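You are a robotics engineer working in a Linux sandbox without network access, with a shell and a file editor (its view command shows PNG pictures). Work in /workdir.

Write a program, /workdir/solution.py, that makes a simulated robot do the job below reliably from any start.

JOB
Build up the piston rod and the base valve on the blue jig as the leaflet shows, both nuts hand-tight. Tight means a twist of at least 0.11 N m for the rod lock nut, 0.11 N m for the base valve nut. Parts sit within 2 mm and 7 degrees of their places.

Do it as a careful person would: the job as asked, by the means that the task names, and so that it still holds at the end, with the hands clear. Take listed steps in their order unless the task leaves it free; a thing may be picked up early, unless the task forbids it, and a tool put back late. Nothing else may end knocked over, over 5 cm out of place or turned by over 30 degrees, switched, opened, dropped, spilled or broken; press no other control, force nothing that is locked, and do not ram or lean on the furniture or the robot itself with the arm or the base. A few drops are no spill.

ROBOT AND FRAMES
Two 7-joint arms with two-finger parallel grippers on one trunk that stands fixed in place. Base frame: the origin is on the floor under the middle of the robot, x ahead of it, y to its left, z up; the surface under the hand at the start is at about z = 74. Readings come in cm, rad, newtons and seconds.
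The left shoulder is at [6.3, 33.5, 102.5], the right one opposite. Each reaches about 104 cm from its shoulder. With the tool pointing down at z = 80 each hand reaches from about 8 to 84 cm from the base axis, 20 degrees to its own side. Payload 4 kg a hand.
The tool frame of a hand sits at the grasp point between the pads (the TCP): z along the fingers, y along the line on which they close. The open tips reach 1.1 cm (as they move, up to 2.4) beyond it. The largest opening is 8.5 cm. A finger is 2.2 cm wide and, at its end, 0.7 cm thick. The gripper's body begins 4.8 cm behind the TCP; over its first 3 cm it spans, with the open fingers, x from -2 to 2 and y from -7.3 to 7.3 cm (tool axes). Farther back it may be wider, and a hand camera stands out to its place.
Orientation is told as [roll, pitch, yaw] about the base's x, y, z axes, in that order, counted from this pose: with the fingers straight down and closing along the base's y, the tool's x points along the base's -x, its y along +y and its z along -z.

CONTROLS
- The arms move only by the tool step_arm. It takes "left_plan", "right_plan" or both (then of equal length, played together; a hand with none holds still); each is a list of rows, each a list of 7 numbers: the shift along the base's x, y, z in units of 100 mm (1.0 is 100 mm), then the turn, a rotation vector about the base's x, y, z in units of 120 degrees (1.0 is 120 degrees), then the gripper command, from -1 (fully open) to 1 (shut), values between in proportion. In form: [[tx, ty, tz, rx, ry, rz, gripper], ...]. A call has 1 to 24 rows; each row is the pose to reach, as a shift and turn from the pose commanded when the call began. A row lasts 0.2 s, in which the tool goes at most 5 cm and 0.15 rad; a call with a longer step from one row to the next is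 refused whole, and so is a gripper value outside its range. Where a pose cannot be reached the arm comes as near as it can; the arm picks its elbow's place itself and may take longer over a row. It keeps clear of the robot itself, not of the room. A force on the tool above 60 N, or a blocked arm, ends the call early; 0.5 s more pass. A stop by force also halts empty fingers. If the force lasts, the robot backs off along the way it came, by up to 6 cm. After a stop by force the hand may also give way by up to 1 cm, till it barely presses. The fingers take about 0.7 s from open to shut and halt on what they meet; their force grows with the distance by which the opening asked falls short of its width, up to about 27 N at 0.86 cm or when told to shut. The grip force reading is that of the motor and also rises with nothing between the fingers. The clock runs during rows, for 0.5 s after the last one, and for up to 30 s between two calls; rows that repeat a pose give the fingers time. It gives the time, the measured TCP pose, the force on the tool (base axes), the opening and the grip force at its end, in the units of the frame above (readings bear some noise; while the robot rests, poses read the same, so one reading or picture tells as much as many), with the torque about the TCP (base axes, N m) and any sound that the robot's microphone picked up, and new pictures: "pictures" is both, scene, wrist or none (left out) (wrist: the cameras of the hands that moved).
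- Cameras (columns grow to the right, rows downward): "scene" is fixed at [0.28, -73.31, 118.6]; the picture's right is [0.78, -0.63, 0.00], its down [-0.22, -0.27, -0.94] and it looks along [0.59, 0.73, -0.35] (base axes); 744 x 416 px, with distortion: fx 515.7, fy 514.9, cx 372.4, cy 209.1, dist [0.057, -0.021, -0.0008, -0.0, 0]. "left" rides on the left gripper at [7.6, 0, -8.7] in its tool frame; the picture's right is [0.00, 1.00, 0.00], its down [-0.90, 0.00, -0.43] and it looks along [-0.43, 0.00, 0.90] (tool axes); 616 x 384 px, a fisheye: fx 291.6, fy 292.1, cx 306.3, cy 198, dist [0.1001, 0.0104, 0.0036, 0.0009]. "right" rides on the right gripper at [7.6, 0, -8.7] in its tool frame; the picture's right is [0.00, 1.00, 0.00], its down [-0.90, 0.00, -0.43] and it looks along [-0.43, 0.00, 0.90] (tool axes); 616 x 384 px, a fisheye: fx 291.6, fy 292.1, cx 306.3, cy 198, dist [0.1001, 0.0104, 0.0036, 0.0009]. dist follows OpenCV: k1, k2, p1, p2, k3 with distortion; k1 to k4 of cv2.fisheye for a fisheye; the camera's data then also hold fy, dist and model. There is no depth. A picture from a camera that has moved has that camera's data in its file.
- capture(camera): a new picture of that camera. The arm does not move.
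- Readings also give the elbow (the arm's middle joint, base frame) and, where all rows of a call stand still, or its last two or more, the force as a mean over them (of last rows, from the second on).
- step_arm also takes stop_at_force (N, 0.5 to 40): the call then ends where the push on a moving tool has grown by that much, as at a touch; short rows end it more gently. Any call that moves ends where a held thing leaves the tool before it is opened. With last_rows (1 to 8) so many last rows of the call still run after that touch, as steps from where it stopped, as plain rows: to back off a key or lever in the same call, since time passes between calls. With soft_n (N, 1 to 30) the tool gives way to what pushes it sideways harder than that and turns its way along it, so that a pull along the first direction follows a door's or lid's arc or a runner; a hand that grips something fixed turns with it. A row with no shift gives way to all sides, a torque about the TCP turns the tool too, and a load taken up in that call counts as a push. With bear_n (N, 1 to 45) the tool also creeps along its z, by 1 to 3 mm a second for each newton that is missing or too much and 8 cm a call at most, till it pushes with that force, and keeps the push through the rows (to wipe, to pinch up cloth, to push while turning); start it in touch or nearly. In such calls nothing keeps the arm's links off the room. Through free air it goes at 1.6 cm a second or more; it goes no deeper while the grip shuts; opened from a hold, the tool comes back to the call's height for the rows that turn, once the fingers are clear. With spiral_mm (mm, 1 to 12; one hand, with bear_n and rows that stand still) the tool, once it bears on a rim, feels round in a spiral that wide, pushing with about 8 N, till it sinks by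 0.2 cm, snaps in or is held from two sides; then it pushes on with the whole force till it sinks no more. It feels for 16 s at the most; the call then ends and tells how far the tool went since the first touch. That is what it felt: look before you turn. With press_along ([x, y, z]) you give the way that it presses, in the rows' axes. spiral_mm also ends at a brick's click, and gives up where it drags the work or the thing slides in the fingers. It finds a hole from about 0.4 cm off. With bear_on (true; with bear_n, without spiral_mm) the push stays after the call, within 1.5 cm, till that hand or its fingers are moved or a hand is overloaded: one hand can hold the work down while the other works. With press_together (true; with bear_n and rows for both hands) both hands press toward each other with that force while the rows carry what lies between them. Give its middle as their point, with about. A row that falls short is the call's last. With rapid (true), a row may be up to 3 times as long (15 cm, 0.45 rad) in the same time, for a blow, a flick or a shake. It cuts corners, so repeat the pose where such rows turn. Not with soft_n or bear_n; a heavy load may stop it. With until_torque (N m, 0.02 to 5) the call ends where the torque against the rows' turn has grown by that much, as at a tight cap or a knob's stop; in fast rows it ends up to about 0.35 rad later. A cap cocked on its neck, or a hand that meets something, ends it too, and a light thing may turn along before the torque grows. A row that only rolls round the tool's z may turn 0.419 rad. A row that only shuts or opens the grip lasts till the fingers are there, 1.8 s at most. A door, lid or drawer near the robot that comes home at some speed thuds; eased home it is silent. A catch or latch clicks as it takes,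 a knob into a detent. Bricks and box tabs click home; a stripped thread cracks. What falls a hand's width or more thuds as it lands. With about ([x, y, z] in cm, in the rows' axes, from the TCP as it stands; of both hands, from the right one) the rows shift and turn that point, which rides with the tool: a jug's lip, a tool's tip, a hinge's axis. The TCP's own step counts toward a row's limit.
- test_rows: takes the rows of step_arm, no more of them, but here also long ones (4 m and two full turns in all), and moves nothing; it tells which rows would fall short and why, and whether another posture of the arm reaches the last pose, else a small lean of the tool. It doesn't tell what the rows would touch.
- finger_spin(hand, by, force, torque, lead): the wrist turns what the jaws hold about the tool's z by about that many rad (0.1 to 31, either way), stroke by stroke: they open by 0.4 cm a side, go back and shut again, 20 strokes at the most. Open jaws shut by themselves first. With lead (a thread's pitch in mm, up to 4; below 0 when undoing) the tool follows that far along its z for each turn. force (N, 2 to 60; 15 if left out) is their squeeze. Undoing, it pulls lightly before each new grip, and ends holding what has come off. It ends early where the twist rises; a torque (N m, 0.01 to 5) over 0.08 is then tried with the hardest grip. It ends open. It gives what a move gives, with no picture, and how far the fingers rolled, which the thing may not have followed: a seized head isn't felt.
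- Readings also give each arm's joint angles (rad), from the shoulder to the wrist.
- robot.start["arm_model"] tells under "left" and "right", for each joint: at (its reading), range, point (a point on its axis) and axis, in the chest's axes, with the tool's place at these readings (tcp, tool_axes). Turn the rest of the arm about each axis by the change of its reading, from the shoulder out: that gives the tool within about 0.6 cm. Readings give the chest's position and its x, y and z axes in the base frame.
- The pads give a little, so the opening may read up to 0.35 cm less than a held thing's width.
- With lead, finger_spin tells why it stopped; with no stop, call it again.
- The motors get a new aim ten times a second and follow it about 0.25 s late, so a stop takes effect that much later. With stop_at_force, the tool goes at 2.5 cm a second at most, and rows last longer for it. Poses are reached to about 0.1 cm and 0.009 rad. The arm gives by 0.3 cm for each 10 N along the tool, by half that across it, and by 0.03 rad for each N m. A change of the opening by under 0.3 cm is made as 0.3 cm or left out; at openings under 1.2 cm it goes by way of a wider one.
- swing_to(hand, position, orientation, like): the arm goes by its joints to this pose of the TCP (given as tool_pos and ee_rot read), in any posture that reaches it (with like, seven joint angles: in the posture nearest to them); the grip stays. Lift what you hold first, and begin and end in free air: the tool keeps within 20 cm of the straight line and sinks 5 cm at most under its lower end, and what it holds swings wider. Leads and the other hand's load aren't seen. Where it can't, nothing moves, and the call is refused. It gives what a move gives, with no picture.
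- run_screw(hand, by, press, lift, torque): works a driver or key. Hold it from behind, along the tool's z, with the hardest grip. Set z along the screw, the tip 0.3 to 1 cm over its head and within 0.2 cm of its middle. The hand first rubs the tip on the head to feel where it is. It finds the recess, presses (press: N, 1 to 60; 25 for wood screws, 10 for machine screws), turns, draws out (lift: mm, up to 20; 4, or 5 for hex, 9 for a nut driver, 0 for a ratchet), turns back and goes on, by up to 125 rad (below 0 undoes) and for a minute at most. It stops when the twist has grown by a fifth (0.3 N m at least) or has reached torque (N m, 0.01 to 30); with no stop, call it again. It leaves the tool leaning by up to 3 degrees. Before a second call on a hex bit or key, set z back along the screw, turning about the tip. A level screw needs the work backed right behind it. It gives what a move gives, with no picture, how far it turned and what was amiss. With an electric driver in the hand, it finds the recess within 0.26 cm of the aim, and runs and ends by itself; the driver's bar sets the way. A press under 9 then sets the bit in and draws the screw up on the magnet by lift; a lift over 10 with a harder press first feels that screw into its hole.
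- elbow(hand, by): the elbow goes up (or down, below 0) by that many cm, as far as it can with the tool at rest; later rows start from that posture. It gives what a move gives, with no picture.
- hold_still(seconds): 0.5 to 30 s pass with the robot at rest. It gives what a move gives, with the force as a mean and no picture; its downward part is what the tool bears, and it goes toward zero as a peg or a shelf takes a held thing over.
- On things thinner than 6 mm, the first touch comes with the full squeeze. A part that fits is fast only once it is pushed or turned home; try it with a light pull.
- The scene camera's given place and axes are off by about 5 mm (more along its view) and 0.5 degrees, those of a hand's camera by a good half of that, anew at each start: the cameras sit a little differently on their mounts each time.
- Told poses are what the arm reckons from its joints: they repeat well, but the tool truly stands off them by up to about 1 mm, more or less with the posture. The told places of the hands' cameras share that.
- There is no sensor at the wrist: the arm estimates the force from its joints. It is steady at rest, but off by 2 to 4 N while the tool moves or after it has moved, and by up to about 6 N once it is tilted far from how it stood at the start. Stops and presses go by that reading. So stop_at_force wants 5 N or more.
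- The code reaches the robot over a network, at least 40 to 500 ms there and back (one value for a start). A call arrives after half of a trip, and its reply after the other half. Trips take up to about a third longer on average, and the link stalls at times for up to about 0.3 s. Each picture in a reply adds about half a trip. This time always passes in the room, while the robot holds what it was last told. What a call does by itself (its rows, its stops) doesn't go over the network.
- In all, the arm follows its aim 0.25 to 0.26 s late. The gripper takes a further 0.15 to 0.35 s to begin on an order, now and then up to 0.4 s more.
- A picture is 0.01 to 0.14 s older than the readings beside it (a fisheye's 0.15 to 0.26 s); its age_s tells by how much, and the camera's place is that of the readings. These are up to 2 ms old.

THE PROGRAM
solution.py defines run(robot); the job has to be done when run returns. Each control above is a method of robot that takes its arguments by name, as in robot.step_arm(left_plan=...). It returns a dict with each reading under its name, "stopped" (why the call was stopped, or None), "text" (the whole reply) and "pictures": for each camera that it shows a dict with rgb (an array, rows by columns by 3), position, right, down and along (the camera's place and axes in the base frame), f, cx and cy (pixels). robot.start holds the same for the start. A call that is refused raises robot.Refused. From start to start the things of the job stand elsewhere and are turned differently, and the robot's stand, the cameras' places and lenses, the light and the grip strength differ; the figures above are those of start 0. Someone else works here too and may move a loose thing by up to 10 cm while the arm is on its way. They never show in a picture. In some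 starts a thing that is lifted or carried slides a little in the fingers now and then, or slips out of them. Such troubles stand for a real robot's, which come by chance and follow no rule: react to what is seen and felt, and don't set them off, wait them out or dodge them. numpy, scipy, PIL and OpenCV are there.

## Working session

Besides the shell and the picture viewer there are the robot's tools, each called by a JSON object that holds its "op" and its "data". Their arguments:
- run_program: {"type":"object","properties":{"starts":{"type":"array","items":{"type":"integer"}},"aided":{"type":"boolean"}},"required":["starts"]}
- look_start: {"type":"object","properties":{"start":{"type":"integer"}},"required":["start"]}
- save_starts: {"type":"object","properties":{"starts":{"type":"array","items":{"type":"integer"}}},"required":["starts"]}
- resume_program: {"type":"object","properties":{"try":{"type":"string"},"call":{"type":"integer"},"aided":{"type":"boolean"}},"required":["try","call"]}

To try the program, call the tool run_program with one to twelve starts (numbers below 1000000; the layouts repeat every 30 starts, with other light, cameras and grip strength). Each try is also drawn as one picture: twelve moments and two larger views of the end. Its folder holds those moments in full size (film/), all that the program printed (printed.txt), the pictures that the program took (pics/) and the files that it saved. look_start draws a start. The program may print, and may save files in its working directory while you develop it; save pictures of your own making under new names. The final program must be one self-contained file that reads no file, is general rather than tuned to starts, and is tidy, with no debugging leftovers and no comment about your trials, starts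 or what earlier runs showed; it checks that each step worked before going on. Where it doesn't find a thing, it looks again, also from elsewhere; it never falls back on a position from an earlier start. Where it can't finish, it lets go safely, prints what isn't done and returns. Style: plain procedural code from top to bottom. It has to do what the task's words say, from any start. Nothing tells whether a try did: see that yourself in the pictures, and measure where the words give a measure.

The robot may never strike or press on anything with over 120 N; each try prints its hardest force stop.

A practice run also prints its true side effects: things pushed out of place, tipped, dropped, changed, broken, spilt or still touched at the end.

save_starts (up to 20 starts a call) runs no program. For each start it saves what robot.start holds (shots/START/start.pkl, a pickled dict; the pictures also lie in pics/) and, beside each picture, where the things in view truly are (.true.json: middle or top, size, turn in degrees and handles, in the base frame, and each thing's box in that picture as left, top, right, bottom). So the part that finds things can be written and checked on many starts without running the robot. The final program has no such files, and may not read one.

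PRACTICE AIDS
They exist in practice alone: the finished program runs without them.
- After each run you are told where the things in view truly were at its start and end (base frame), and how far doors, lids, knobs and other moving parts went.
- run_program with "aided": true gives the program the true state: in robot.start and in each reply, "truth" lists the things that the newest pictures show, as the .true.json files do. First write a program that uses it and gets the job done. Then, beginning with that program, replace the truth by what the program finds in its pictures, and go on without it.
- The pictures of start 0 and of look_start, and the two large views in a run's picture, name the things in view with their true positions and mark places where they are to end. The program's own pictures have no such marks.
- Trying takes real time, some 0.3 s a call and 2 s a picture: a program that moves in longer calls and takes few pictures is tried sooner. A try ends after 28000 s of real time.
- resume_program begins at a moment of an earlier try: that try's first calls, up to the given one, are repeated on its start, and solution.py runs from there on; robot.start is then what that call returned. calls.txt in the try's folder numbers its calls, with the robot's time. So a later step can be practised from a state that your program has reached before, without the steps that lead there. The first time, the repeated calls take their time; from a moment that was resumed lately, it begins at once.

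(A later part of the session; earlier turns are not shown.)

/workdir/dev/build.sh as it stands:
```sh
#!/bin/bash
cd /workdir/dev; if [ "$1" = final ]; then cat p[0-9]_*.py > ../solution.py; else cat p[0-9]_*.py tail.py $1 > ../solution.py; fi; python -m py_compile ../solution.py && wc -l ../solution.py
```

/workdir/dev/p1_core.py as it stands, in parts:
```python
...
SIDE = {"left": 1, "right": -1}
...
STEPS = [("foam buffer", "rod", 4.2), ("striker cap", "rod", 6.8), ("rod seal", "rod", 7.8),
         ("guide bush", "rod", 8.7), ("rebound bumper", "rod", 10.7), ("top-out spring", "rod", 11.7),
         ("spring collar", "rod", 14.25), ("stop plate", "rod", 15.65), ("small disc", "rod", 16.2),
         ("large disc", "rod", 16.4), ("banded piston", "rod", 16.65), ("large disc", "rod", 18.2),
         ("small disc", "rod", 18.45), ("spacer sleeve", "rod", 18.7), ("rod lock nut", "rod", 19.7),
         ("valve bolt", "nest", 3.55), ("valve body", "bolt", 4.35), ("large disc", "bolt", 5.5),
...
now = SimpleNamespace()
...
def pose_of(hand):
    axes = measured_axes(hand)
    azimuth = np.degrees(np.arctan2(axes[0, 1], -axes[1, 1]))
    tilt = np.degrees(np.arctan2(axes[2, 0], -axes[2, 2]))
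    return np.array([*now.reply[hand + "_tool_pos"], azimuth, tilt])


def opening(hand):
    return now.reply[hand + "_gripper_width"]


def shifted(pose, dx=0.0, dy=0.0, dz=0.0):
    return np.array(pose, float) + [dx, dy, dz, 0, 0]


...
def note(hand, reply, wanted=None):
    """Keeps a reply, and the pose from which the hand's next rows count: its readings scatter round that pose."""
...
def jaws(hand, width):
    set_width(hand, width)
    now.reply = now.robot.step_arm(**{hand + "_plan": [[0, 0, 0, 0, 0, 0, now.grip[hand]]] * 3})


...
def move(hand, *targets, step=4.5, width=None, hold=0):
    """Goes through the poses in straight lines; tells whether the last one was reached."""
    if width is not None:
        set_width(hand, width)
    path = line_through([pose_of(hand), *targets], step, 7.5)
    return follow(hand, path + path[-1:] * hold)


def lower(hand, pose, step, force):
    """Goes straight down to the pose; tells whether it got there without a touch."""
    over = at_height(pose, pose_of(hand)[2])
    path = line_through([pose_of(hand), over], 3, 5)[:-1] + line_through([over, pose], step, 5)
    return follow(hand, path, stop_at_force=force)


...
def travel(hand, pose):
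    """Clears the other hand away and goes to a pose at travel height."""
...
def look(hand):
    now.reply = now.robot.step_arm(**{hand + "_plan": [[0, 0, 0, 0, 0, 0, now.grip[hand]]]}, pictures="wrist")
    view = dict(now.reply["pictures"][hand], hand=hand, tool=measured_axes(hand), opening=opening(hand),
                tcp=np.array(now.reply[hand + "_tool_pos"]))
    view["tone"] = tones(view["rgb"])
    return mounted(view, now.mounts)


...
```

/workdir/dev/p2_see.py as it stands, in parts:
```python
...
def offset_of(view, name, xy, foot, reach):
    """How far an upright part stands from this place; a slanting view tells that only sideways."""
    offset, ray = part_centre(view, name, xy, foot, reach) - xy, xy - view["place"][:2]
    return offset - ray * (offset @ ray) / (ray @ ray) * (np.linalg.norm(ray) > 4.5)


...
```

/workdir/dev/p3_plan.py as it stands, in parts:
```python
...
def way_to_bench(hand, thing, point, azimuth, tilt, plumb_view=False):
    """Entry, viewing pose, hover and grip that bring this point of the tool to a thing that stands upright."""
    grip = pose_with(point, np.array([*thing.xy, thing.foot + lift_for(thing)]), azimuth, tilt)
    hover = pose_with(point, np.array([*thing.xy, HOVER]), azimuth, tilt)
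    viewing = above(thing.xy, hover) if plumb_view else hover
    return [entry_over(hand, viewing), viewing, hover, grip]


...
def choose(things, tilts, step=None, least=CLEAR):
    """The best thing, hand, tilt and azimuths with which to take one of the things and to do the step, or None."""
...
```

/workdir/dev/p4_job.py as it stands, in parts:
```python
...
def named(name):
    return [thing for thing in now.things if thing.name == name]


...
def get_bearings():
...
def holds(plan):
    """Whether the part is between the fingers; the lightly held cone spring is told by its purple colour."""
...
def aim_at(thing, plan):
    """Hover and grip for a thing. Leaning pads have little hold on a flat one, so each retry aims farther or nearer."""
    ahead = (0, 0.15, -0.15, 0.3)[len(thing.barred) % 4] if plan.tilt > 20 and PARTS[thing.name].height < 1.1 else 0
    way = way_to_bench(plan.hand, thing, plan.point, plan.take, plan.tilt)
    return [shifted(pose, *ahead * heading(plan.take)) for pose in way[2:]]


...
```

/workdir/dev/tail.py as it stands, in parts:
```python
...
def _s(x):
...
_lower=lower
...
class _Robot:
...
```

{"op": "run_program", "data": {"starts": [497,492,456,484,378,416]}}

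```text
start 497: the program ran to its end; ended at 594 s after 379 calls; force stops 0; side effects: none; picture: runs/054_start497/film.png
truly, at the start (base frame, cm): foam buffer middle [58.1, 20.1, 75.3], turned 65.0 degrees; striker cap middle [55.2, 33.6, 74.5], turned -74.0 degrees; rod seal middle [48.3, 23.1, 74.4], turned -119.0 degrees; guide bush middle [67.8, 16.1, 75.0], turned 12.0 degrees; rebound bumper middle [42.6, 21.2, 74.5], turned -61.0 degrees; top-out spring middle [74.9, 5.9, 75.3], turned 171.0 degrees; spring collar middle [69.0, 32.0, 74.4], turned 71.0 degrees; stop plate middle [67.0, -24.0, 76.1], turned -62.0 degrees; small valve disc middle [61.8, -14.1, 76.0], turned -62.0 degrees; large valve disc middle [66.7, -11.4, 76.0], turned -62.0 degrees; banded piston middle [46.4, 15.6, 74.7], turned 34.0 degrees; large valve disc middle [69.4, -16.4, 76.0], turned -62.0 degrees; small valve disc middle [64.4, -19.0, 76.0], turned -62.0 degrees; spacer sleeve middle [46.2, -24.1, 74.5], turned -33.0 degrees; valve body middle [42.1, -2.1, 74.5], turned -125.0 degrees; large valve disc middle [72.0, -21.3, 76.0], turned -62.0 degrees
truly, at the end (base frame, cm): foam buffer middle [58.1, 20.1, 75.3], turned 65.0 degrees; striker cap middle [55.2, 33.6, 74.5], turned -74.0 degrees; rod seal middle [48.3, 23.1, 74.4], turned -119.0 degrees; guide bush middle [67.8, 16.1, 75.0], turned 12.0 degrees; rebound bumper middle [42.6, 21.2, 74.5], turned -61.0 degrees; top-out spring middle [74.9, 5.9, 75.3], turned 171.0 degrees; spring collar middle [69.0, 32.0, 74.4], turned 71.0 degrees; stop plate middle [67.0, -24.0, 76.1], turned -62.0 degrees; small valve disc middle [61.8, -14.1, 76.0], turned -62.0 degrees; large valve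 disc middle [66.7, -11.4, 76.0], turned -62.0 degrees; banded piston middle [46.4, 15.6, 74.7], turned 34.0 degrees; large valve disc middle [69.4, -16.4, 76.0], turned -62.0 degrees; small valve disc middle [64.4, -19.0, 76.0], turned -62.0 degrees; spacer sleeve middle [46.2, -24.1, 74.5], turned -33.0 degrees; valve body middle [42.1, -2.1, 74.5], turned -125.0 degrees; large valve disc middle [72.0, -21.3, 76.0], turned -62.0 degrees
---+++-++--+++

start 492: the program ran to its end; ended at 626 s after 369 calls; force stops 0; side effects: none; picture: runs/054_start492/film.png
truly, at the start (base frame, cm): foam buffer middle [48.4, 11.4, 75.3], turned -83.0 degrees; striker cap middle [40.3, 36.4, 74.5], turned -41.0 degrees; rod seal middle [86.5, 26.0, 74.4], turned 112.0 degrees; guide bush middle [59.4, 17.3, 75.0], turned 170.0 degrees; rebound bumper middle [88.9, 18.6, 74.5], turned 33.0 degrees; top-out spring middle [53.8, 3.6, 75.3], turned 147.0 degrees; spring collar middle [67.2, 26.0, 74.4], turned 19.0 degrees; stop plate middle [63.4, -23.3, 76.1], turned -111.0 degrees; small valve disc middle [67.4, -12.9, 76.0], turned -111.0 degrees; large valve disc middle [72.7, -14.9, 76.0], turned -111.0 degrees; banded piston middle [50.0, -5.9, 74.7], turned 140.0 degrees; large valve disc middle [70.6, -20.1, 76.0], turned -111.0 degrees; small valve disc middle [65.4, -18.1, 76.0], turned -111.0 degrees; spacer sleeve middle [46.9, 3.3, 74.5], turned 3.0 degrees; valve body middle [70.9, -4.3, 74.5], turned -62.0 degrees; large valve disc middle [68.6, -25.3, 76.0], turned -111.0 degrees
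truly, at the end (base frame, cm): foam buffer middle [48.4, 11.4, 75.3], turned -83.0 degrees; striker cap middle [40.3, 36.4, 74.5], turned -41.0 degrees; rod seal middle [86.5, 26.0, 74.4], turned 112.0 degrees; guide bush middle [59.4, 17.3, 75.0], turned 170.0 degrees; rebound bumper middle [88.9, 18.6, 74.5], turned 33.0 degrees; top-out spring middle [53.8, 3.6, 75.3], turned 147.0 degrees; spring collar middle [67.2, 26.0, 74.4], turned 19.0 degrees; stop plate middle [63.4, -23.3, 76.1], turned -111.0 degrees; small valve disc middle [67.4, -12.9, 76.0], turned -111.0 degrees; large valve disc middle [72.7, -14.9, 76.0], turned -111.0 degrees; banded piston middle [50.0, -5.9, 74.7], turned 140.0 degrees; large valve disc middle [70.6, -20.1, 76.0], turned -111.0 degrees; small valve disc middle [65.4, -18.1, 76.0], turned -111.0 degrees; spacer sleeve middle [46.9, 3.3, 74.5], turned 3.0 degrees; valve body middle [70.9, -4.3, 74.5], turned -62.0 degrees; large valve disc middle [68.6, -25.3, 76.0], turned -111.0 degrees
--++-+-+-++-++

start 456: the program ran to its end; ended at 747 s after 375 calls; force stops 0; side effects: none; picture: runs/054_start456/film.png
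truly, at the start (base frame, cm): foam buffer middle [78.9, 34.3, 75.3], turned 145.0 degrees; striker cap middle [53.9, -10.1, 74.5], turned -159.0 degrees; rod seal middle [45.5, 22.4, 74.4], turned -123.0 degrees; guide bush middle [74.8, 1.8, 75.0], turned 63.0 degrees; rebound bumper middle [39.9, -4.6, 74.5], turned 81.0 degrees; top-out spring middle [86.4, 33.8, 75.3], turned 170.0 degrees; spring collar middle [47.9, 3.5, 74.4], turned 18.0 degrees; stop plate middle [68.7, -37.6, 76.1], turned -73.0 degrees; small valve disc middle [65.4, -26.9, 76.0], turned -73.0 degrees; large valve disc middle [70.8, -25.2, 76.0], turned -73.0 degrees; banded piston middle [40.4, -25.7, 74.7], turned -40.0 degrees; large valve disc middle [72.4, -30.6, 76.0], turned -73.0 degrees; small valve disc middle [67.0, -32.2, 76.0], turned -73.0 degrees; spacer sleeve middle [50.2, -35.2, 74.5], turned -152.0 degrees; valve body middle [74.3, -6.8, 74.5], turned -38.0 degrees; large valve disc middle [74.0, -36.0, 76.0], turned -73.0 degrees
truly, at the end (base frame, cm): foam buffer middle [78.9, 34.3, 75.3], turned 145.0 degrees; striker cap middle [53.9, -10.1, 74.5], turned -159.0 degrees; rod seal middle [45.5, 22.4, 74.4], turned -123.0 degrees; guide bush middle [74.8, 1.8, 75.0], turned 63.0 degrees; rebound bumper middle [39.9, -4.6, 74.5], turned 81.0 degrees; top-out spring middle [86.4, 33.8, 75.3], turned 170.0 degrees; spring collar middle [47.9, 3.5, 74.4], turned 18.0 degrees; stop plate middle [68.7, -37.6, 76.1], turned -73.0 degrees; small valve disc middle [65.4, -26.9, 76.0], turned -73.0 degrees; large valve disc middle [70.8, -25.2, 76.0], turned -73.0 degrees; banded piston middle [40.4, -25.7, 74.7], turned -40.0 degrees; large valve disc middle [72.4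, -30.6, 76.0], turned -73.0 degrees; small valve disc middle [67.0, -32.2, 76.0], turned -73.0 degrees; spacer sleeve middle [50.2, -35.2, 74.5], turned -152.0 degrees; valve body middle [74.3, -6.8, 74.5], turned -38.0 degrees; large valve disc middle [74.0, -36.0, 76.0], turned -73.0 degrees
++++++++++++++

start 484: the program ran to its end; ended at 726 s after 389 calls; force stops 1, the hardest at 62 N; side effects: none; picture: runs/054_start484/film.png
truly, at the start (base frame, cm): foam buffer middle [63.3, 37.9, 75.3], turned 13.0 degrees; striker cap middle [64.7, 30.7, 74.5], turned -54.0 degrees; rod seal middle [55.7, 38.1, 74.4], turned -154.0 degrees; guide bush middle [67.3, 50.0, 75.0], turned -91.0 degrees; rebound bumper middle [73.4, 28.7, 74.5], turned -15.0 degrees; top-out spring middle [73.6, 10.0, 75.3], turned 48.0 degrees; spring collar middle [48.8, 26.1, 74.4], turned -55.0 degrees; stop plate middle [63.3, -18.8, 76.1], turned -95.0 degrees; small valve disc middle [64.2, -7.6, 76.0], turned -95.0 degrees; large valve disc middle [69.8, -8.1, 76.0], turned -95.0 degrees; banded piston middle [48.8, -1.2, 74.7], turned -87.0 degrees; large valve disc middle [69.3, -13.7, 76.0], turned -95.0 degrees; small valve disc middle [63.8, -13.2, 76.0], turned -95.0 degrees; spacer sleeve middle [41.7, -6.6, 74.5], turned 176.0 degrees; valve body middle [66.2, -0.7, 74.5], turned 180.0 degrees; large valve disc middle [68.9, -19.3, 76.0], turned -95.0 degrees
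truly, at the end (base frame, cm): foam buffer middle [63.3, 37.9, 75.3], turned 13.0 degrees; striker cap middle [64.7, 30.7, 74.5], turned -54.0 degrees; rod seal middle [55.7, 38.1, 74.4], turned -154.0 degrees; guide bush middle [67.3, 50.0, 75.0], turned -91.0 degrees; rebound bumper middle [73.4, 28.7, 74.5], turned -15.0 degrees; top-out spring middle [73.6, 10.0, 75.3], turned 48.0 degrees; spring collar middle [48.8, 26.1, 74.4], turned -55.0 degrees; stop plate middle [63.3, -18.8, 76.1], turned -95.0 degrees; small valve disc middle [64.2, -7.6, 76.0], turned -95.0 degrees; large valve disc middle [69.8, -8.1, 76.0], turned -95.0 degrees; banded piston middle [48.8, -1.2, 74.7], turned -87.0 degrees; large valve disc middle [69.3, -13.7, 76.0], turned -95.0 degrees; small valve disc middle [63.8, -13.2, 76.0], turned -95.0 degrees; spacer sleeve middle [41.7, -6.6, 74.5], turned 176.0 degrees; valve body middle [66.2, -0.7, 74.5], turned 180.0 degrees; large valve disc middle [68.9, -19.3, 76.0], turned -95.0 degrees
+++-++++++++++

start 378: the program ran to its end; ended at 588 s after 366 calls; force stops 0; side effects: none; picture: runs/054_start378/film.png
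truly, at the start (base frame, cm): foam buffer middle [70.5, 33.4, 75.3], turned -50.0 degrees; striker cap middle [81.4, 9.4, 74.5], turned 88.0 degrees; rod seal middle [61.2, 31.1, 74.4], turned -42.0 degrees; guide bush middle [49.3, 24.6, 75.0], turned 3.0 degrees; rebound bumper middle [60.6, -16.3, 74.5], turned -82.0 degrees; top-out spring middle [93.6, 20.3, 75.3], turned -146.0 degrees; spring collar middle [73.1, 43.5, 74.4], turned -71.0 degrees; stop plate middle [70.7, -30.2, 76.1], turned -93.0 degrees; small valve disc middle [71.2, -19.0, 76.0], turned -93.0 degrees; large valve disc middle [76.8, -19.2, 76.0], turned -93.0 degrees; banded piston middle [72.9, -38.0, 74.7], turned -134.0 degrees; large valve disc middle [76.6, -24.8, 76.0], turned -93.0 degrees; small valve disc middle [71.0, -24.6, 76.0], turned -93.0 degrees; spacer sleeve middle [77.0, -3.7, 74.5], turned -97.0 degrees; valve body middle [79.6, -42.3, 74.5], turned -129.0 degrees; large valve disc middle [76.3, -30.4, 76.0], turned -93.0 degrees
truly, at the end (base frame, cm): foam buffer middle [70.5, 33.4, 75.3], turned -50.0 degrees; striker cap middle [81.4, 9.4, 74.5], turned 88.0 degrees; rod seal middle [61.2, 31.1, 74.4], turned -42.0 degrees; guide bush middle [49.3, 24.6, 75.0], turned 3.0 degrees; rebound bumper middle [60.6, -16.3, 74.5], turned -82.0 degrees; top-out spring middle [93.6, 20.3, 75.3], turned -146.0 degrees; spring collar middle [73.1, 43.5, 74.4], turned -71.0 degrees; stop plate middle [70.7, -30.2, 76.1], turned -93.0 degrees; small valve disc middle [71.2, -19.0, 76.0], turned -93.0 degrees; large valve disc middle [76.8, -19.2, 76.0], turned -93.0 degrees; banded piston middle [72.9, -38.0, 74.7], turned -134.0 degrees; large valve disc middle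 [76.6, -24.8, 76.0], turned -93.0 degrees; small valve disc middle [71.0, -24.6, 76.0], turned -93.0 degrees; spacer sleeve middle [77.0, -3.7, 74.5], turned -97.0 degrees; valve body middle [79.6, -42.3, 74.5], turned -129.0 degrees; large valve disc middle [76.3, -30.4, 76.0], turned -93.0 degrees
+-++-+-++++-+-

start 416: the program ran to its end; ended at 571 s after 340 calls; force stops 0; side effects: none; picture: runs/054_start416/film.png
truly, at the start (base frame, cm): foam buffer middle [61.9, 33.5, 75.3], turned 79.0 degrees; striker cap middle [69.8, -1.6, 74.5], turned -97.0 degrees; rod seal middle [66.3, 10.6, 74.4], turned -34.0 degrees; guide bush middle [83.7, 10.7, 75.0], turned -36.0 degrees; rebound bumper middle [47.1, -11.6, 74.5], turned 129.0 degrees; top-out spring middle [73.5, 29.5, 75.3], turned -129.0 degrees; spring collar middle [39.3, 9.2, 74.4], turned 17.0 degrees; stop plate middle [60.6, -38.7, 76.1], turned -120.0 degrees; small valve disc middle [66.2, -29.0, 76.0], turned -120.0 degrees; large valve disc middle [71.0, -31.8, 76.0], turned -120.0 degrees; banded piston middle [73.6, -14.7, 74.7], turned -168.0 degrees; large valve disc middle [68.2, -36.6, 76.0], turned -120.0 degrees; small valve disc middle [63.4, -33.8, 76.0], turned -120.0 degrees; spacer sleeve middle [38.8, -22.7, 74.5], turned -112.0 degrees; valve body middle [50.6, -46.6, 74.5], turned 68.0 degrees; large valve disc middle [65.5, -41.5, 76.0], turned -120.0 degrees
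truly, at the end (base frame, cm): striker cap middle [69.8, -1.6, 74.5], turned -97.0 degrees; rod seal middle [66.3, 10.6, 74.4], turned -34.0 degrees; guide bush middle [83.7, 10.7, 75.0], turned -36.0 degrees; rebound bumper middle [47.1, -11.6, 74.5], turned 129.0 degrees; top-out spring middle [73.5, 29.5, 75.3], turned -129.0 degrees; spring collar middle [39.3, 9.2, 74.4], turned 17.0 degrees; stop plate middle [60.6, -38.7, 76.1], turned -120.0 degrees; small valve disc middle [66.2, -29.0, 76.0], turned -120.0 degrees; large valve disc middle [71.0, -31.8, 76.0], turned -120.0 degrees; banded piston middle [73.6, -14.7, 74.7], turned -168.0 degrees; large valve disc middle [68.2, -36.6, 76.0], turned -120.0 degrees; small valve disc middle [63.4, -33.8, 76.0], turned -120.0 degrees; spacer sleeve middle [38.8, -22.7, 74.5], turned -112.0 degrees; valve body middle [50.6, -46.6, 74.5], turned 68.0 degrees; large valve disc middle [65.5, -41.5, 76.0], turned -120.0 degrees; cone spring middle [43.0, -15.6, 74.6], turned -76.0 degrees
+-++--++-+--+-
```

```bash
cd /workdir/runs; for d in 054_start*; do echo $d; cat $d/cone.txt; done; grep -n "move!\|lower!" 054_start484/trace.txt | cut -c1-260
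```

```text
054_start378
(0, 1.2) r free 1.92 h 0.05 z -0.10 w 2.89 g [0.0, 0.1, 0.1, 0.5, 0.1] up 0.7 0.8 OK
(0, 2.2) r free 1.92 h -0.10 z -0.06 w 2.00 g [0.1, 0.1, 0.9, 1.2, 15.1] up 0.0 0.1 --
(-0.15, 1.2) r free 1.78 h 0.20 z 0.20 w 1.85 g [0.1, 0.1, 0.0, 0.1, 1.3] up 1.5 1.4 OK
(-0.15, 2.2) r free 1.70 h 0.15 z 0.18 w 1.85 g [0.1, 1.1, 0.8, 1.6, 2.9] up 2.9 1.7 OK
(0, 3.5) r free 1.92 h -0.10 z -0.05 w 2.00 g [0.2, 0.1, 0.1, 1.7, 14.7] up 0.0 0.0 --
(-0.3, 1.2) r free 1.59 h 0.50 z 0.52 w 1.63 g [0.0, 0.0, 0.1, 0.7, 1.5] up 1.0 1.2 OK
(-0.3, 2.2) r free 1.63 h 0.25 z 0.37 w 1.70 g [0.6, 0.0, 1.4, 0.1, 15.1] up 1.5 0.1 --
(0, 1.2) r free 1.89 h -0.05 z 0.02 w 1.96 g [0.0, 0.1, 0.6, 1.1, 2.0] up 1.5 1.7 OK
(0, 2.2) r free 1.85 h -0.05 z 0.01 w 1.96 g [0.5, 1.4, 1.2, 1.3, 2.4] up 1.8 2.5 OK
(-0.15, 1.2) r free 1.78 h 0.20 z 0.24 w 1.85 g [0.0, 0.4, 0.9, 0.9, 2.2] up 2.1 1.7 OK
(-0.15, 2.2) r free 1.70 h 0.15 z 0.23 w 1.85 g [0.1, 1.4, 1.7, 1.7, 2.8] up 2.7 2.1 OK
(0, 3.5) r free 1.92 h -0.10 z -0.06 w 2.00 g [0.1, 0.7, 1.0, 0.8, 15.0] up 0.1 0.1 --
(-0.3, 1.2) r free 1.55 h 0.50 z 0.54 w 1.63 g [0.0, 0.1, 0.1, 0.6, 1.7] up 1.2 1.0 OK
(-0.3, 2.2) r free 1.63 h 0.30 z 0.36 w 1.70 g [1.8, 1.4, 1.8, 1.3, 14.4] up 0.1 0.1 --
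054_start416
(0, 1.2) r free 1.91 h 0.05 z 0.07 w 2.01 g [0.0, 0.1, 0.0, 0.9, 1.2] up 0.5 0.6 OK
(0, 2.2) r free 1.85 h 0.00 z 0.08 w 1.95 g [1.4, 1.3, 1.9, 0.8, 2.6] up 0.2 0.0 --
(-0.15, 1.2) r free 1.75 h 0.25 z 0.28 w 1.82 g [0.1, 0.1, 0.0, 0.6, 1.4] up 1.0 1.5 OK
(-0.15, 2.2) r free 1.68 h 0.20 z 0.28 w 1.82 g [0.3, 0.3, 1.2, 1.0, 2.6] up 2.5 2.6 OK
(0, 3.5) r free 1.88 h -0.15 z -0.07 w 2.05 g [0.9, 1.3, 1.0, 2.5, 15.4] up 1.1 0.1 --
(-0.3, 1.2) r free 1.55 h 0.75 z 0.95 w 1.65 g [0.1, 0.0, 0.9] up 0.1 0.1 --
(-0.3, 2.2) r free 1.55 h 0.45 z 0.50 w 1.65 g [0.0, 0.3, 1.1, 1.6, 2.2] up 2.0 1.6 OK
(0, 1.2) r free 1.85 h 0.05 z 0.11 w 1.91 g [0.1, 0.0, 0.2, 0.1, 1.9] up 1.5 1.8 OK
(0, 2.2) r free 1.91 h -0.10 z -0.08 w 2.05 g [0.0, 0.4, 1.3, 1.2, 3.0] up 1.6 0.1 --
(-0.15, 1.2) r free 1.75 h 0.20 z 0.26 w 1.82 g [0.2, 0.5, 0.7, 0.9, 1.3] up 1.3 1.5 OK
(-0.15, 2.2) r free 1.68 h 0.50 z 0.11 w 1.88 g [0.4, 1.0, 16.2] up 0.1 0.0 --
(0, 3.5) r free 1.91 h -0.15 z -0.10 w 2.05 g [0.3, 0.6, 1.0, 1.6, 15.9] up 0.1 0.0 --
(-0.3, 1.2) r free 1.65 h 0.40 z 0.44 w 1.68 g [0.0, 0.0, 0.1, 1.0, 1.2] up 1.4 1.5 OK
(-0.3, 2.2) r free 1.55 h 0.65 z 0.80 w 1.72 g [0.4, 0.0, 0.6, 1.5, 2.9] up 0.1 0.1 --
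054_start456
(0, 1.2) r free 1.92 h 0.05 z 0.03 w 2.01 g [0.0, 0.2, 0.2, 0.6, 1.0] up 0.5 0.9 OK
(0, 2.2) r free 1.89 h 0.00 z 0.02 w 1.95 g [0.8, 1.0, 1.2, 1.0, 2.4] up 1.6 1.8 OK
(-0.15, 1.2) r free 1.77 h 0.20 z 0.22 w 1.83 g [0.1, 0.0, 0.6, 0.8, 1.4] up 1.7 1.3 OK
(-0.15, 2.2) r free 1.71 h 0.10 z 0.15 w 1.89 g [1.2, 1.7, 1.5, 2.1, 2.7] up 2.3 2.4 OK
(0, 3.5) r free 1.83 h -0.15 z -0.06 w 2.01 g [2.0, 1.1, 1.6, 2.5, 2.8] up 3.1 2.4 OK
(-0.3, 1.2) r free 1.61 h 0.45 z 0.50 w 1.64 g [0.0, 0.0, 0.1, 1.1, 1.2] up 1.2 1.2 OK
(-0.3, 2.2) r free 1.55 h 0.40 z 0.48 w 1.67 g [0.3, 1.2, 0.9, 1.7, 2.2] up 2.6 2.1 OK
(0, 1.2) r free 1.89 h -0.05 z 0.01 w 1.95 g [0.1, 0.6, 0.5, 1.1, 2.1] up 1.9 1.7 OK
(0, 2.2) r free 1.89 h -0.10 z -0.03 w 2.01 g [0.5, 1.2, 1.0, 1.5, 2.3] up 2.7 1.6 OK
(-0.15, 1.2) r free 1.80 h 0.15 z 0.19 w 1.83 g [0.0, 0.1, 0.4, 0.9, 1.6] up 1.1 0.9 OK
(-0.15, 2.2) r free 1.77 h 0.05 z 0.16 w 1.89 g [0.8, 1.8, 1.5, 1.8, 2.3] up 2.5 2.1 OK
(0, 3.5) r free 1.89 h -0.15 z -0.09 w 2.05 g [0.7, 0.9, 1.7, 2.6, 2.6] up 2.8 2.6 OK
(-0.3, 1.2) r free 1.61 h 0.45 z 0.48 w 1.64 g [0.2, 0.1, 0.2, 0.7, 1.5] up 0.9 1.3 OK
(-0.3, 2.2) r free 1.55 h 0.30 z 0.40 w 1.71 g [1.2, 1.4, 1.8, 1.8, 3.0] up 3.4 3.1 OK
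054_start484
(0, 1.2) l free 1.91 h -0.15 z -0.10 w 1.99 g [0.0, 0.2, 0.6, 0.8, 1.5] up 1.3 1.5 OK
(0, 2.2) l free 1.87 h -0.15 z -0.04 w 1.95 g [0.0, 0.4, 0.7, 1.3, 1.7] up 1.8 2.0 OK
(-0.15, 1.2) l free 1.72 h 0.15 z 0.21 w 1.79 g [0.1, 0.2, 0.0, 1.1, 1.8] up 1.3 1.4 OK
(-0.15, 2.2) l free 1.76 h -0.00 z 0.07 w 1.83 g [0.0, 0.3, 0.9, 1.5, 16.9] up 0.1 0.1 --
(0, 3.5) l free 1.87 h -0.15 z -0.05 w 1.95 g [0.3, 0.9, 1.4, 2.0, 2.6] up 2.4 2.3 OK
(-0.3, 1.2) l free 1.64 h 0.30 z 0.39 w 1.68 g [0.0, 0.7, 0.5, 0.9, 1.2] up 1.6 1.5 OK
(-0.3, 2.2) l free 1.56 h 0.30 z 0.38 w 1.68 g [0.1, 0.0, 1.8, 1.5, 3.8] up 3.5 3.6 OK
(0, 1.2) l free 1.87 h -0.10 z -0.04 w 1.91 g [0.0, 0.0, 1.1, 1.0, 2.6] up 1.8 1.5 OK
(0, 2.2) l free 1.91 h -0.15 z -0.11 w 1.95 g [0.1, 0.0, 0.2, 0.6, 1.4] up 1.6 1.9 OK
(-0.15, 1.2) l free 1.76 h 0.10 z 0.15 w 1.83 g [0.1, 0.0, 0.8, 0.1, 1.8] up 1.4 1.8 OK
(-0.15, 2.2) l free 1.72 h 0.10 z 0.19 w 1.79 g [0.1, 1.1, 1.6, 1.7, 2.2] up 2.1 2.5 OK
(0, 3.5) l free 1.87 h -0.15 z -0.06 w 1.95 g [0.1, 0.5, 1.7, 1.0, 2.7] up 2.8 3.0 OK
(-0.3, 1.2) l free 1.56 h 0.50 z 0.49 w 1.60 g [0.2, 0.1, 0.2, 0.6, 1.6] up 1.2 1.0 OK
(-0.3, 2.2) l free 1.60 h 0.30 z 0.40 w 1.68 g [0.0, 1.0, 1.7, 2.0, 2.5] up 2.4 2.9 OK
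054_start492
(0, 1.2) r free 1.92 h -0.10 z -0.22 w 2.89 g [0.2, 0.4, 1.0, 0.4, 0.1] up 0.1 0.0 --
(0, 2.2) r free 1.92 h -0.15 z -0.05 w 1.99 g [0.0, 0.2, 0.4, 1.0, 0.5] up 0.0 0.0 --
(-0.15, 1.2) r free 1.73 h 0.20 z 0.23 w 1.81 g [0.0, 0.0, 0.2, 0.9, 1.9] up 1.8 1.4 OK
(-0.15, 2.2) r free 1.67 h 0.20 z 0.24 w 1.81 g [0.4, 0.0, 0.8, 1.2, 2.6] up 2.4 2.2 OK
(0, 3.5) r free 1.88 h -0.10 z -0.10 w 1.99 g [0.0, 1.3, 1.0, 1.0, 16.6] up 0.1 0.1 --
(-0.3, 1.2) r free 1.56 h 0.50 z 0.52 w 1.63 g [0.0, 0.4, 0.0, 0.5, 1.6] up 0.7 1.1 OK
(-0.3, 2.2) r free 1.60 h 0.30 z 0.56 w 1.60 g [0.7, 1.2, 1.4, 1.9, 14.1] up 0.1 0.0 --
(0, 1.2) r free 1.92 h 0.00 z 0.03 w 1.92 g [0.2, 0.1, 0.1, 0.1, 1.2] up 0.9 0.4 OK
(0, 2.2) r free 1.92 h -0.15 z -0.11 w 2.03 g [0.1, 0.8, 0.3, 1.0, 16.9] up 1.5 0.1 --
(-0.15, 1.2) r free 1.77 h 0.15 z 0.22 w 1.84 g [0.1, 0.1, 0.0, 0.4, 1.5] up 1.1 0.6 OK
(-0.15, 2.2) r free 1.73 h 0.15 z 0.22 w 1.84 g [0.3, 1.0, 1.5, 1.5, 2.5] up 1.6 1.7 OK
(0, 3.5) r free 1.92 h -0.10 z -0.08 w 1.99 g [0.2, 0.1, 0.5, 0.3, 16.5] up 0.7 0.0 --
(-0.3, 1.2) r free 1.56 h 0.50 z 0.55 w 1.60 g [0.1, 0.1, 0.2, 0.3, 1.3] up 2.0 1.6 OK
(-0.3, 2.2) r free 1.60 h 0.30 z 0.48 w 1.63 g [1.0, 1.4, 1.0, 1.3, 25.6] up 0.0 0.8 OK
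054_start497
(0, 1.2) l free 1.90 h -0.10 z -0.05 w 2.01 g [0.1, 0.5, 0.2, 1.1, 0.9] up 0.1 0.1 --
(0, 2.2) l free 1.90 h -0.15 z -0.07 w 1.97 g [0.9, 0.0, 0.5, 1.7, 1.5] up 0.2 0.0 --
(-0.15, 1.2) l free 1.73 h 0.15 z 0.17 w 1.80 g [0.1, 0.0, 0.4, 0.7, 2.7] up 0.1 0.1 --
(-0.15, 2.2) l free 1.73 h 0.05 z 0.14 w 1.84 g [0.9, 0.9, 1.6, 2.1, 3.7] up 0.6 0.9 OK
(0, 3.5) l free 1.84 h -0.15 z -0.03 w 1.97 g [0.3, 1.4, 1.6, 1.8, 2.5] up 1.1 0.8 OK
(-0.3, 1.2) l free 1.60 h 0.35 z 0.41 w 1.63 g [0.1, 0.0, 0.9, 1.0, 2.0] up 0.7 1.3 OK
(-0.3, 2.2) l free 1.63 h 0.30 z 0.32 w 1.73 g [0.0, 0.2, 0.3, 1.2, 2.3] up 0.0 0.0 --
(0, 1.2) l free 1.87 h -0.05 z 0.02 w 1.90 g [0.1, 0.2, 0.2, 0.9, 1.3] up 1.4 1.2 OK
(0, 2.2) l free 1.90 h -0.15 z -0.04 w 1.97 g [0.1, 0.1, 0.4, 0.7, 0.9] up 0.7 0.9 OK
(-0.15, 1.2) l free 1.73 h 0.15 z 0.22 w 1.77 g [0.0, 0.3, 0.6, 0.6, 1.3] up 0.0 0.0 --
(-0.15, 2.2) l free 1.73 h 0.10 z 0.18 w 1.84 g [0.4, 1.1, 1.3, 0.7, 2.2] up 0.1 0.1 --
(0, 3.5) l free 1.90 h -0.15 z -0.10 w 1.97 g [0.1, 0.1, 0.3, 1.2, 1.3] up 0.3 0.7 OK
(-0.3, 1.2) l free 1.56 h 0.50 z 0.57 w 1.56 g [0.0, 0.4, 0.2, 0.4, 1.3] up 1.1 0.8 OK
(-0.3, 2.2) l free 1.56 h 0.30 z 0.39 w 1.67 g [0.2, 0.9, 0.9, 1.6, 2.6] up 1.6 0.5 OK
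8:  55  131.4 move! left want [ 62.75  17.43  81.94 -20.     0.  ] at [ 63.48  17.17  86.23 -19.75   0.92] F [0.7, 1.3, 3.7] w 4.91 stopped in row 7 (left hand): the force on the tool passed its limit at 62 N (the readings are from after the 
34:  79  173.5 move! left want [ 62.89  17.38  81.94 -20.     0.  ] at [ 65.6   16.47  81.9  -19.51  -0.11] F [39.8, -10.1, -7.6] w 4.88 
38:  81  176.8 move! left want [ 70.1   14.7   81.94 -20.     0.  ] at [ 67.39  15.63  81.96 -20.32  -0.11] F [0.7, 1.7, 1.3] w 1.87 
61: 103  216.8 move! left want [ 62.96  17.3   81.94 -20.     0.  ] at [ 65.53  16.43  81.87 -19.17  -0.4 ] F [37.3, -11.2, -6.2] w 4.91 
65: 105  220.1 move! left want [ 70.1   14.66  81.94 -20.     0.  ] at [ 67.52  15.57  82.   -20.78   0.17] F [0.6, 3.4, 0.5] w 1.72 
87: 126  258.2 move! left want [ 62.96  17.26  81.94 -20.     0.  ] at [ 65.56  16.34  81.86 -19.57  -0.11] F [36.4, -10.7, -8.6] w 4.88 
91: 128  261.4 move! left want [ 70.03  14.59  81.94 -20.     0.  ] at [ 67.34  15.47  82.   -20.55   0.29] F [-0.5, 1.3, 0.5] w 1.76 
107: 143  281.9 move! left want [ 70.03  14.59  78.61 -20.     0.  ] at [ 69.93  14.62  77.29 -20.32   0.  ] F [2.3, 1.6, 3.2] w 1.76 stopped in row 4 (left hand): the held thing left the tool; the commanded pose is now the measured one
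116: 151  299.0 move! left want [ 62.89  17.19  81.94 -20.     0.  ] at [ 65.51  16.22  81.78 -19.8   -0.23] F [37.0, -11.6, -8.5] w 4.88 
120: 153  302.3 move! left want [ 69.91  14.57  81.94 -20.     0.  ] at [ 67.24  15.58  82.11 -20.32   0.  ] F [1.2, 1.4, 0.7] w 1.87 
143: 175  342.5 move! left want [ 62.77  17.17  81.94 -20.     0.  ] at [ 65.5   16.17  81.92 -19.29  -0.06] F [38.3, -11.2, -7.0] w 4.91 
147: 177  345.7 move! left want [ 69.86  14.57  81.94 -20.     0.  ] at [ 67.11  15.54  82.01 -20.6    0.4 ] F [1.5, 2.5, -0.2] w 1.64 
171: 200  386.1 move! left want [ 62.72  17.17  81.94 -20.     0.  ] at [ 65.5   16.14  81.88 -19.74  -0.11] F [38.3, -11.5, -7.8] w 4.88 
175: 202  389.4 move! left want [ 69.87  14.52  81.94 -20.     0.  ] at [ 67.01  15.57  81.97 -19.97  -0.06] F [0.5, 0.4, 1.8] w 1.56 
199: 225  430.1 move! left want [ 62.73  17.12  81.94 -20.     0.  ] at [ 65.5   16.13  81.94 -19.69  -0.11] F [36.1, -10.3, -8.4] w 4.88 
203: 227  433.4 move! left want [ 69.9   14.45  81.94 -20.     0.  ] at [ 67.09  15.45  81.92 -20.26   0.11] F [1.1, 1.8, 2.2] w 1.87 
225: 248  472.2 move! left want [ 62.76  17.05  81.94 -20.     0.  ] at [ 65.42  15.99  81.92 -19.8   -0.17] F [37.6, -11.9, -8.2] w 4.91 
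229: 250  475.5 move! left want [ 69.88  14.43  81.94 -20.     0.  ] at [ 67.13  15.52  81.93 -20.2    0.23] F [0.5, 1.2, -1.4] w 1.91 
252: 272  515.7 move! left want [ 62.74  17.03  81.94 -20.     0.  ] at [ 65.46  16.11  81.86 -19.8   -0.29] F [37.3, -10.7, -8.5] w 4.88 
256: 274  519.0 move! left want [ 69.79  14.37  81.94 -20.     0.  ] at [ 66.98  15.33  81.98 -20.09   0.  ] F [1.9, -0.5, -1.0] w 1.76 
279: 296  558.5 move! left want [ 62.65  16.97  81.94 -20.     0.  ] at [ 65.42  15.95  81.89 -19.69  -0.11] F [35.7, -9.8, -7.2] w 4.91 
283: 298  561.8 move! left want [ 69.77  14.3   81.94 -20.     0.  ] at [ 66.98  15.34  81.98 -20.09   0.11] F [-1.1, 1.7, 1.0] w 1.72 
306: 320  601.6 move! left want [ 62.63  16.9   81.94 -20.     0.  ] at [ 65.41  15.89  81.84 -19.92  -0.11] F [36.3, -11.8, -8.1] w 4.88 
310: 322  604.8 move! left want [ 69.75  14.23  81.94 -20.     0.  ] at [ 66.93  15.25  82.03 -19.92   0.17] F [0.4, 2.2, -0.9] w 1.87 
333: 344  644.9 move! left want [ 62.61  16.83  81.94 -20.     0.  ] at [ 65.37  15.82  81.94 -20.32  -0.11] F [36.4, -11.2, -7.4] w 4.95 
337: 346  648.2 move! left want [ 69.63  14.12  81.94 -20.     0.  ] at [ 66.8   15.1   81.93 -19.69   0.  ] F [1.2, 2.7, 0.3] w 1.56 
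357: 365  684.1 move! left want [ 62.49  16.72  81.94 -20.     0.  ] at [ 65.3   15.64  81.84 -20.09  -0.34] F [34.4, -13.2, -7.6] w 4.88 
361: 367  687.4 move! left want [ 69.61  14.13  81.94 -20.     0.  ] at [ 66.78  15.14  82.   -19.97   0.17] F [-0.4, 2.3, 0.9] w 1.6 
```

```bash
cd /workdir/dev; cat > x18.py <<'E'

def _g(h): return now.reply[h+'_finger_force']
def _still(h,n):
    o=[]
    for _ in range(n):
        now.reply=now.robot.step_arm(**{h+'_plan':[[0,0,0,0,0,0,now.grip[h]]]}); o.append(f'{_g(h)}')
    return ' '.join(o)+f' w{opening(h):.2f}'
def run(robot):
    robot=_Robot(robot)
    now.robot, now.hand, now.aim = robot, None, {}
    for hand in SIDE: note(hand, robot.start)
    now.grip, now.mounts = {hand: -1.0 for hand in SIDE}, {hand: np.zeros(6) for hand in SIDE}
    now.todo, now.done, now.things, now.not_there, now.bare_pegs = list(STEPS), [], [], [], []
    now.jig, now.leaflet, now.board, now.first_map, now.sighted = None, None, None, None, {}
    out=[]; res=''
    try:
        get_bearings(); thing=named('cone spring')[0]; step=STEPS[-2]
        plan=choose([thing],(0,4,7),step) or choose([thing],(0,7)); h=plan.hand; out.append(_s(plan)+f' {plan.point}')
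        travel(h,plan.way[0]); plumb=len(set(map(tuple,plan.way[1:3])))>1
        for spare in (0,-.15,0,-.15,0,-.15,0,-.15,0,-.15):
            way=way_to_bench(h,thing,plan.point,plan.take,plan.tilt,plumb)
            move(h,way[1],width=4.9,hold=1); v=look(h)
            thing.xy=thing.xy+offset_of(v,thing.name,thing.xy,thing.foot,.84)
            hover,grip=aim_at(thing,plan)
            move(h,hover,width=1.9+spare,hold=4); lower(h,shifted(grip,dz=.6),.4,9); free=opening(h); seq=[]
            for height in np.arange(0.35-spare, -0.18, -0.05):
                _lower(h, shifted(grip, dz=height), 0.2, 12); seq.append(f'{_g(h)}/{opening(h):.2f}')
                if _g(h)>=1.2 or opening(h)>free+.07: break
            low=pose_of(h); s=f'{1.9+spare:.2f} xy {thing.xy} free {free} h {height:.2f} z {low[2]-grip[2]:.2f} {" ".join(seq[-3:])} | still {_still(h,4)} | up'
            for dz in (.1,.2,.4,.8,2):
                move(h,shifted(grip,dz=height+dz),step=.3); s+=f' {_g(h)}'
            s+=f' | {_still(h,3)}'; move(h,hover,step=1.5); s+=f' | {_still(h,3)}'
            ok=holds(plan); out.append(s+(' OK' if ok else ' --')); res+='+' if ok else '-'
            if ok: lower(h,shifted(low,dz=.1),.3,9)
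            jaws(h,3.2); move(h,hover,step=1.5)
        jaws(h,0); out.append('shut '+_still(h,2))
    except Exception: print(_tb.format_exc()[-900:])
    open('cone.txt','w').write('\n'.join(out)+'\n'); open('trace.txt','w').write('\n'.join(_TR)+'\n')
    print(res)
E
./build.sh x18.py
```

```text
1652 ../solution.py
```

{"op": "run_program", "data": {"starts": [497,492,437]}}

```text
start 497: the program ran to its end; ended at 477 s after 403 calls; force stops 0; side effects: none; picture: runs/055_start497/film.png
truly, at the start (base frame, cm): foam buffer middle [58.1, 20.1, 75.3], turned 65.0 degrees; striker cap middle [55.2, 33.6, 74.5], turned -74.0 degrees; rod seal middle [48.3, 23.1, 74.4], turned -119.0 degrees; guide bush middle [67.8, 16.1, 75.0], turned 12.0 degrees; rebound bumper middle [42.6, 21.2, 74.5], turned -61.0 degrees; top-out spring middle [74.9, 5.9, 75.3], turned 171.0 degrees; spring collar middle [69.0, 32.0, 74.4], turned 71.0 degrees; stop plate middle [67.0, -24.0, 76.1], turned -62.0 degrees; small valve disc middle [61.8, -14.1, 76.0], turned -62.0 degrees; large valve disc middle [66.7, -11.4, 76.0], turned -62.0 degrees; banded piston middle [46.4, 15.6, 74.7], turned 34.0 degrees; large valve disc middle [69.4, -16.4, 76.0], turned -62.0 degrees; small valve disc middle [64.4, -19.0, 76.0], turned -62.0 degrees; spacer sleeve middle [46.2, -24.1, 74.5], turned -33.0 degrees; valve body middle [42.1, -2.1, 74.5], turned -125.0 degrees; large valve disc middle [72.0, -21.3, 76.0], turned -62.0 degrees
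truly, at the end (base frame, cm): foam buffer middle [58.1, 20.1, 75.3], turned 65.0 degrees; striker cap middle [55.2, 33.6, 74.5], turned -74.0 degrees; rod seal middle [48.3, 23.1, 74.4], turned -119.0 degrees; guide bush middle [67.8, 16.1, 75.0], turned 12.0 degrees; rebound bumper middle [42.6, 21.2, 74.5], turned -61.0 degrees; top-out spring middle [74.9, 5.9, 75.3], turned 171.0 degrees; spring collar middle [69.0, 32.0, 74.4], turned 71.0 degrees; stop plate middle [67.0, -24.0, 76.1], turned -62.0 degrees; small valve disc middle [61.8, -14.1, 76.0], turned -62.0 degrees; large valve disc middle [66.7, -11.4, 76.0], turned -62.0 degrees; banded piston middle [46.4, 15.6, 74.7], turned 34.0 degrees; large valve disc middle [69.4, -16.4, 76.0], turned -62.0 degrees; small valve disc middle [64.4, -19.0, 76.0], turned -62.0 degrees; spacer sleeve middle [46.2, -24.1, 74.5], turned -33.0 degrees; valve body middle [42.1, -2.1, 74.5], turned -125.0 degrees; large valve disc middle [72.0, -21.3, 76.0], turned -62.0 degrees
----------

start 492: the program ran to its end; ended at 524 s after 369 calls; force stops 0; side effects: none; picture: runs/055_start492/film.png
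truly, at the start (base frame, cm): foam buffer middle [48.4, 11.4, 75.3], turned -83.0 degrees; striker cap middle [40.3, 36.4, 74.5], turned -41.0 degrees; rod seal middle [86.5, 26.0, 74.4], turned 112.0 degrees; guide bush middle [59.4, 17.3, 75.0], turned 170.0 degrees; rebound bumper middle [88.9, 18.6, 74.5], turned 33.0 degrees; top-out spring middle [53.8, 3.6, 75.3], turned 147.0 degrees; spring collar middle [67.2, 26.0, 74.4], turned 19.0 degrees; stop plate middle [63.4, -23.3, 76.1], turned -111.0 degrees; small valve disc middle [67.4, -12.9, 76.0], turned -111.0 degrees; large valve disc middle [72.7, -14.9, 76.0], turned -111.0 degrees; banded piston middle [50.0, -5.9, 74.7], turned 140.0 degrees; large valve disc middle [70.6, -20.1, 76.0], turned -111.0 degrees; small valve disc middle [65.4, -18.1, 76.0], turned -111.0 degrees; spacer sleeve middle [46.9, 3.3, 74.5], turned 3.0 degrees; valve body middle [70.9, -4.3, 74.5], turned -62.0 degrees; large valve disc middle [68.6, -25.3, 76.0], turned -111.0 degrees
truly, at the end (base frame, cm): foam buffer middle [48.4, 11.4, 75.3], turned -83.0 degrees; striker cap middle [40.3, 36.4, 74.5], turned -41.0 degrees; rod seal middle [86.5, 26.0, 74.4], turned 112.0 degrees; guide bush middle [59.4, 17.3, 75.0], turned 170.0 degrees; rebound bumper middle [88.9, 18.6, 74.5], turned 33.0 degrees; top-out spring middle [53.8, 3.6, 75.3], turned 147.0 degrees; spring collar middle [67.2, 26.0, 74.4], turned 19.0 degrees; stop plate middle [63.4, -23.3, 76.1], turned -111.0 degrees; small valve disc middle [67.4, -12.9, 76.0], turned -111.0 degrees; large valve disc middle [72.7, -14.9, 76.0], turned -111.0 degrees; banded piston middle [50.0, -5.9, 74.7], turned 140.0 degrees; large valve disc middle [70.6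, -20.1, 76.0], turned -111.0 degrees; small valve disc middle [65.4, -18.1, 76.0], turned -111.0 degrees; spacer sleeve middle [46.9, 3.3, 74.5], turned 3.0 degrees; valve body middle [70.9, -4.3, 74.5], turned -62.0 degrees; large valve disc middle [68.6, -25.3, 76.0], turned -111.0 degrees
++++++++++

start 437: the program ran to its end; ended at 464 s after 378 calls; force stops 0; side effects: none; picture: runs/055_start437/film.png
truly, at the start (base frame, cm): foam buffer middle [58.1, 20.1, 75.3], turned 65.0 degrees; striker cap middle [55.2, 33.6, 74.5], turned -74.0 degrees; rod seal middle [48.3, 23.1, 74.4], turned -119.0 degrees; guide bush middle [67.8, 16.1, 75.0], turned 12.0 degrees; rebound bumper middle [42.6, 21.2, 74.5], turned -61.0 degrees; top-out spring middle [74.9, 5.9, 75.3], turned 171.0 degrees; spring collar middle [69.0, 32.0, 74.4], turned 71.0 degrees; stop plate middle [67.0, -24.0, 76.1], turned -62.0 degrees; small valve disc middle [61.8, -14.1, 76.0], turned -62.0 degrees; large valve disc middle [66.7, -11.4, 76.0], turned -62.0 degrees; banded piston middle [46.4, 15.6, 74.7], turned 34.0 degrees; large valve disc middle [69.4, -16.4, 76.0], turned -62.0 degrees; small valve disc middle [64.4, -19.0, 76.0], turned -62.0 degrees; spacer sleeve middle [46.2, -24.1, 74.5], turned -33.0 degrees; valve body middle [42.1, -2.1, 74.5], turned -125.0 degrees; large valve disc middle [72.0, -21.3, 76.0], turned -62.0 degrees
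truly, at the end (base frame, cm): foam buffer middle [58.1, 20.1, 75.3], turned 65.0 degrees; striker cap middle [55.2, 33.6, 74.5], turned -74.0 degrees; rod seal middle [48.3, 23.1, 74.4], turned -119.0 degrees; guide bush middle [67.8, 16.1, 75.0], turned 12.0 degrees; rebound bumper middle [42.6, 21.2, 74.5], turned -61.0 degrees; top-out spring middle [74.9, 5.9, 75.3], turned 171.0 degrees; spring collar middle [69.0, 32.0, 74.4], turned 71.0 degrees; stop plate middle [67.0, -24.0, 76.1], turned -62.0 degrees; small valve disc middle [61.8, -14.1, 76.0], turned -62.0 degrees; large valve disc middle [66.7, -11.4, 76.0], turned -62.0 degrees; banded piston middle [46.4, 15.6, 74.7], turned 34.0 degrees; large valve disc middle [69.4, -16.4, 76.0], turned -62.0 degrees; small valve disc middle [64.4, -19.0, 76.0], turned -62.0 degrees; spacer sleeve middle [46.2, -24.1, 74.5], turned -33.0 degrees; valve body middle [42.1, -2.1, 74.5], turned -125.0 degrees; large valve disc middle [72.0, -21.3, 76.0], turned -62.0 degrees
-+-++-----
```

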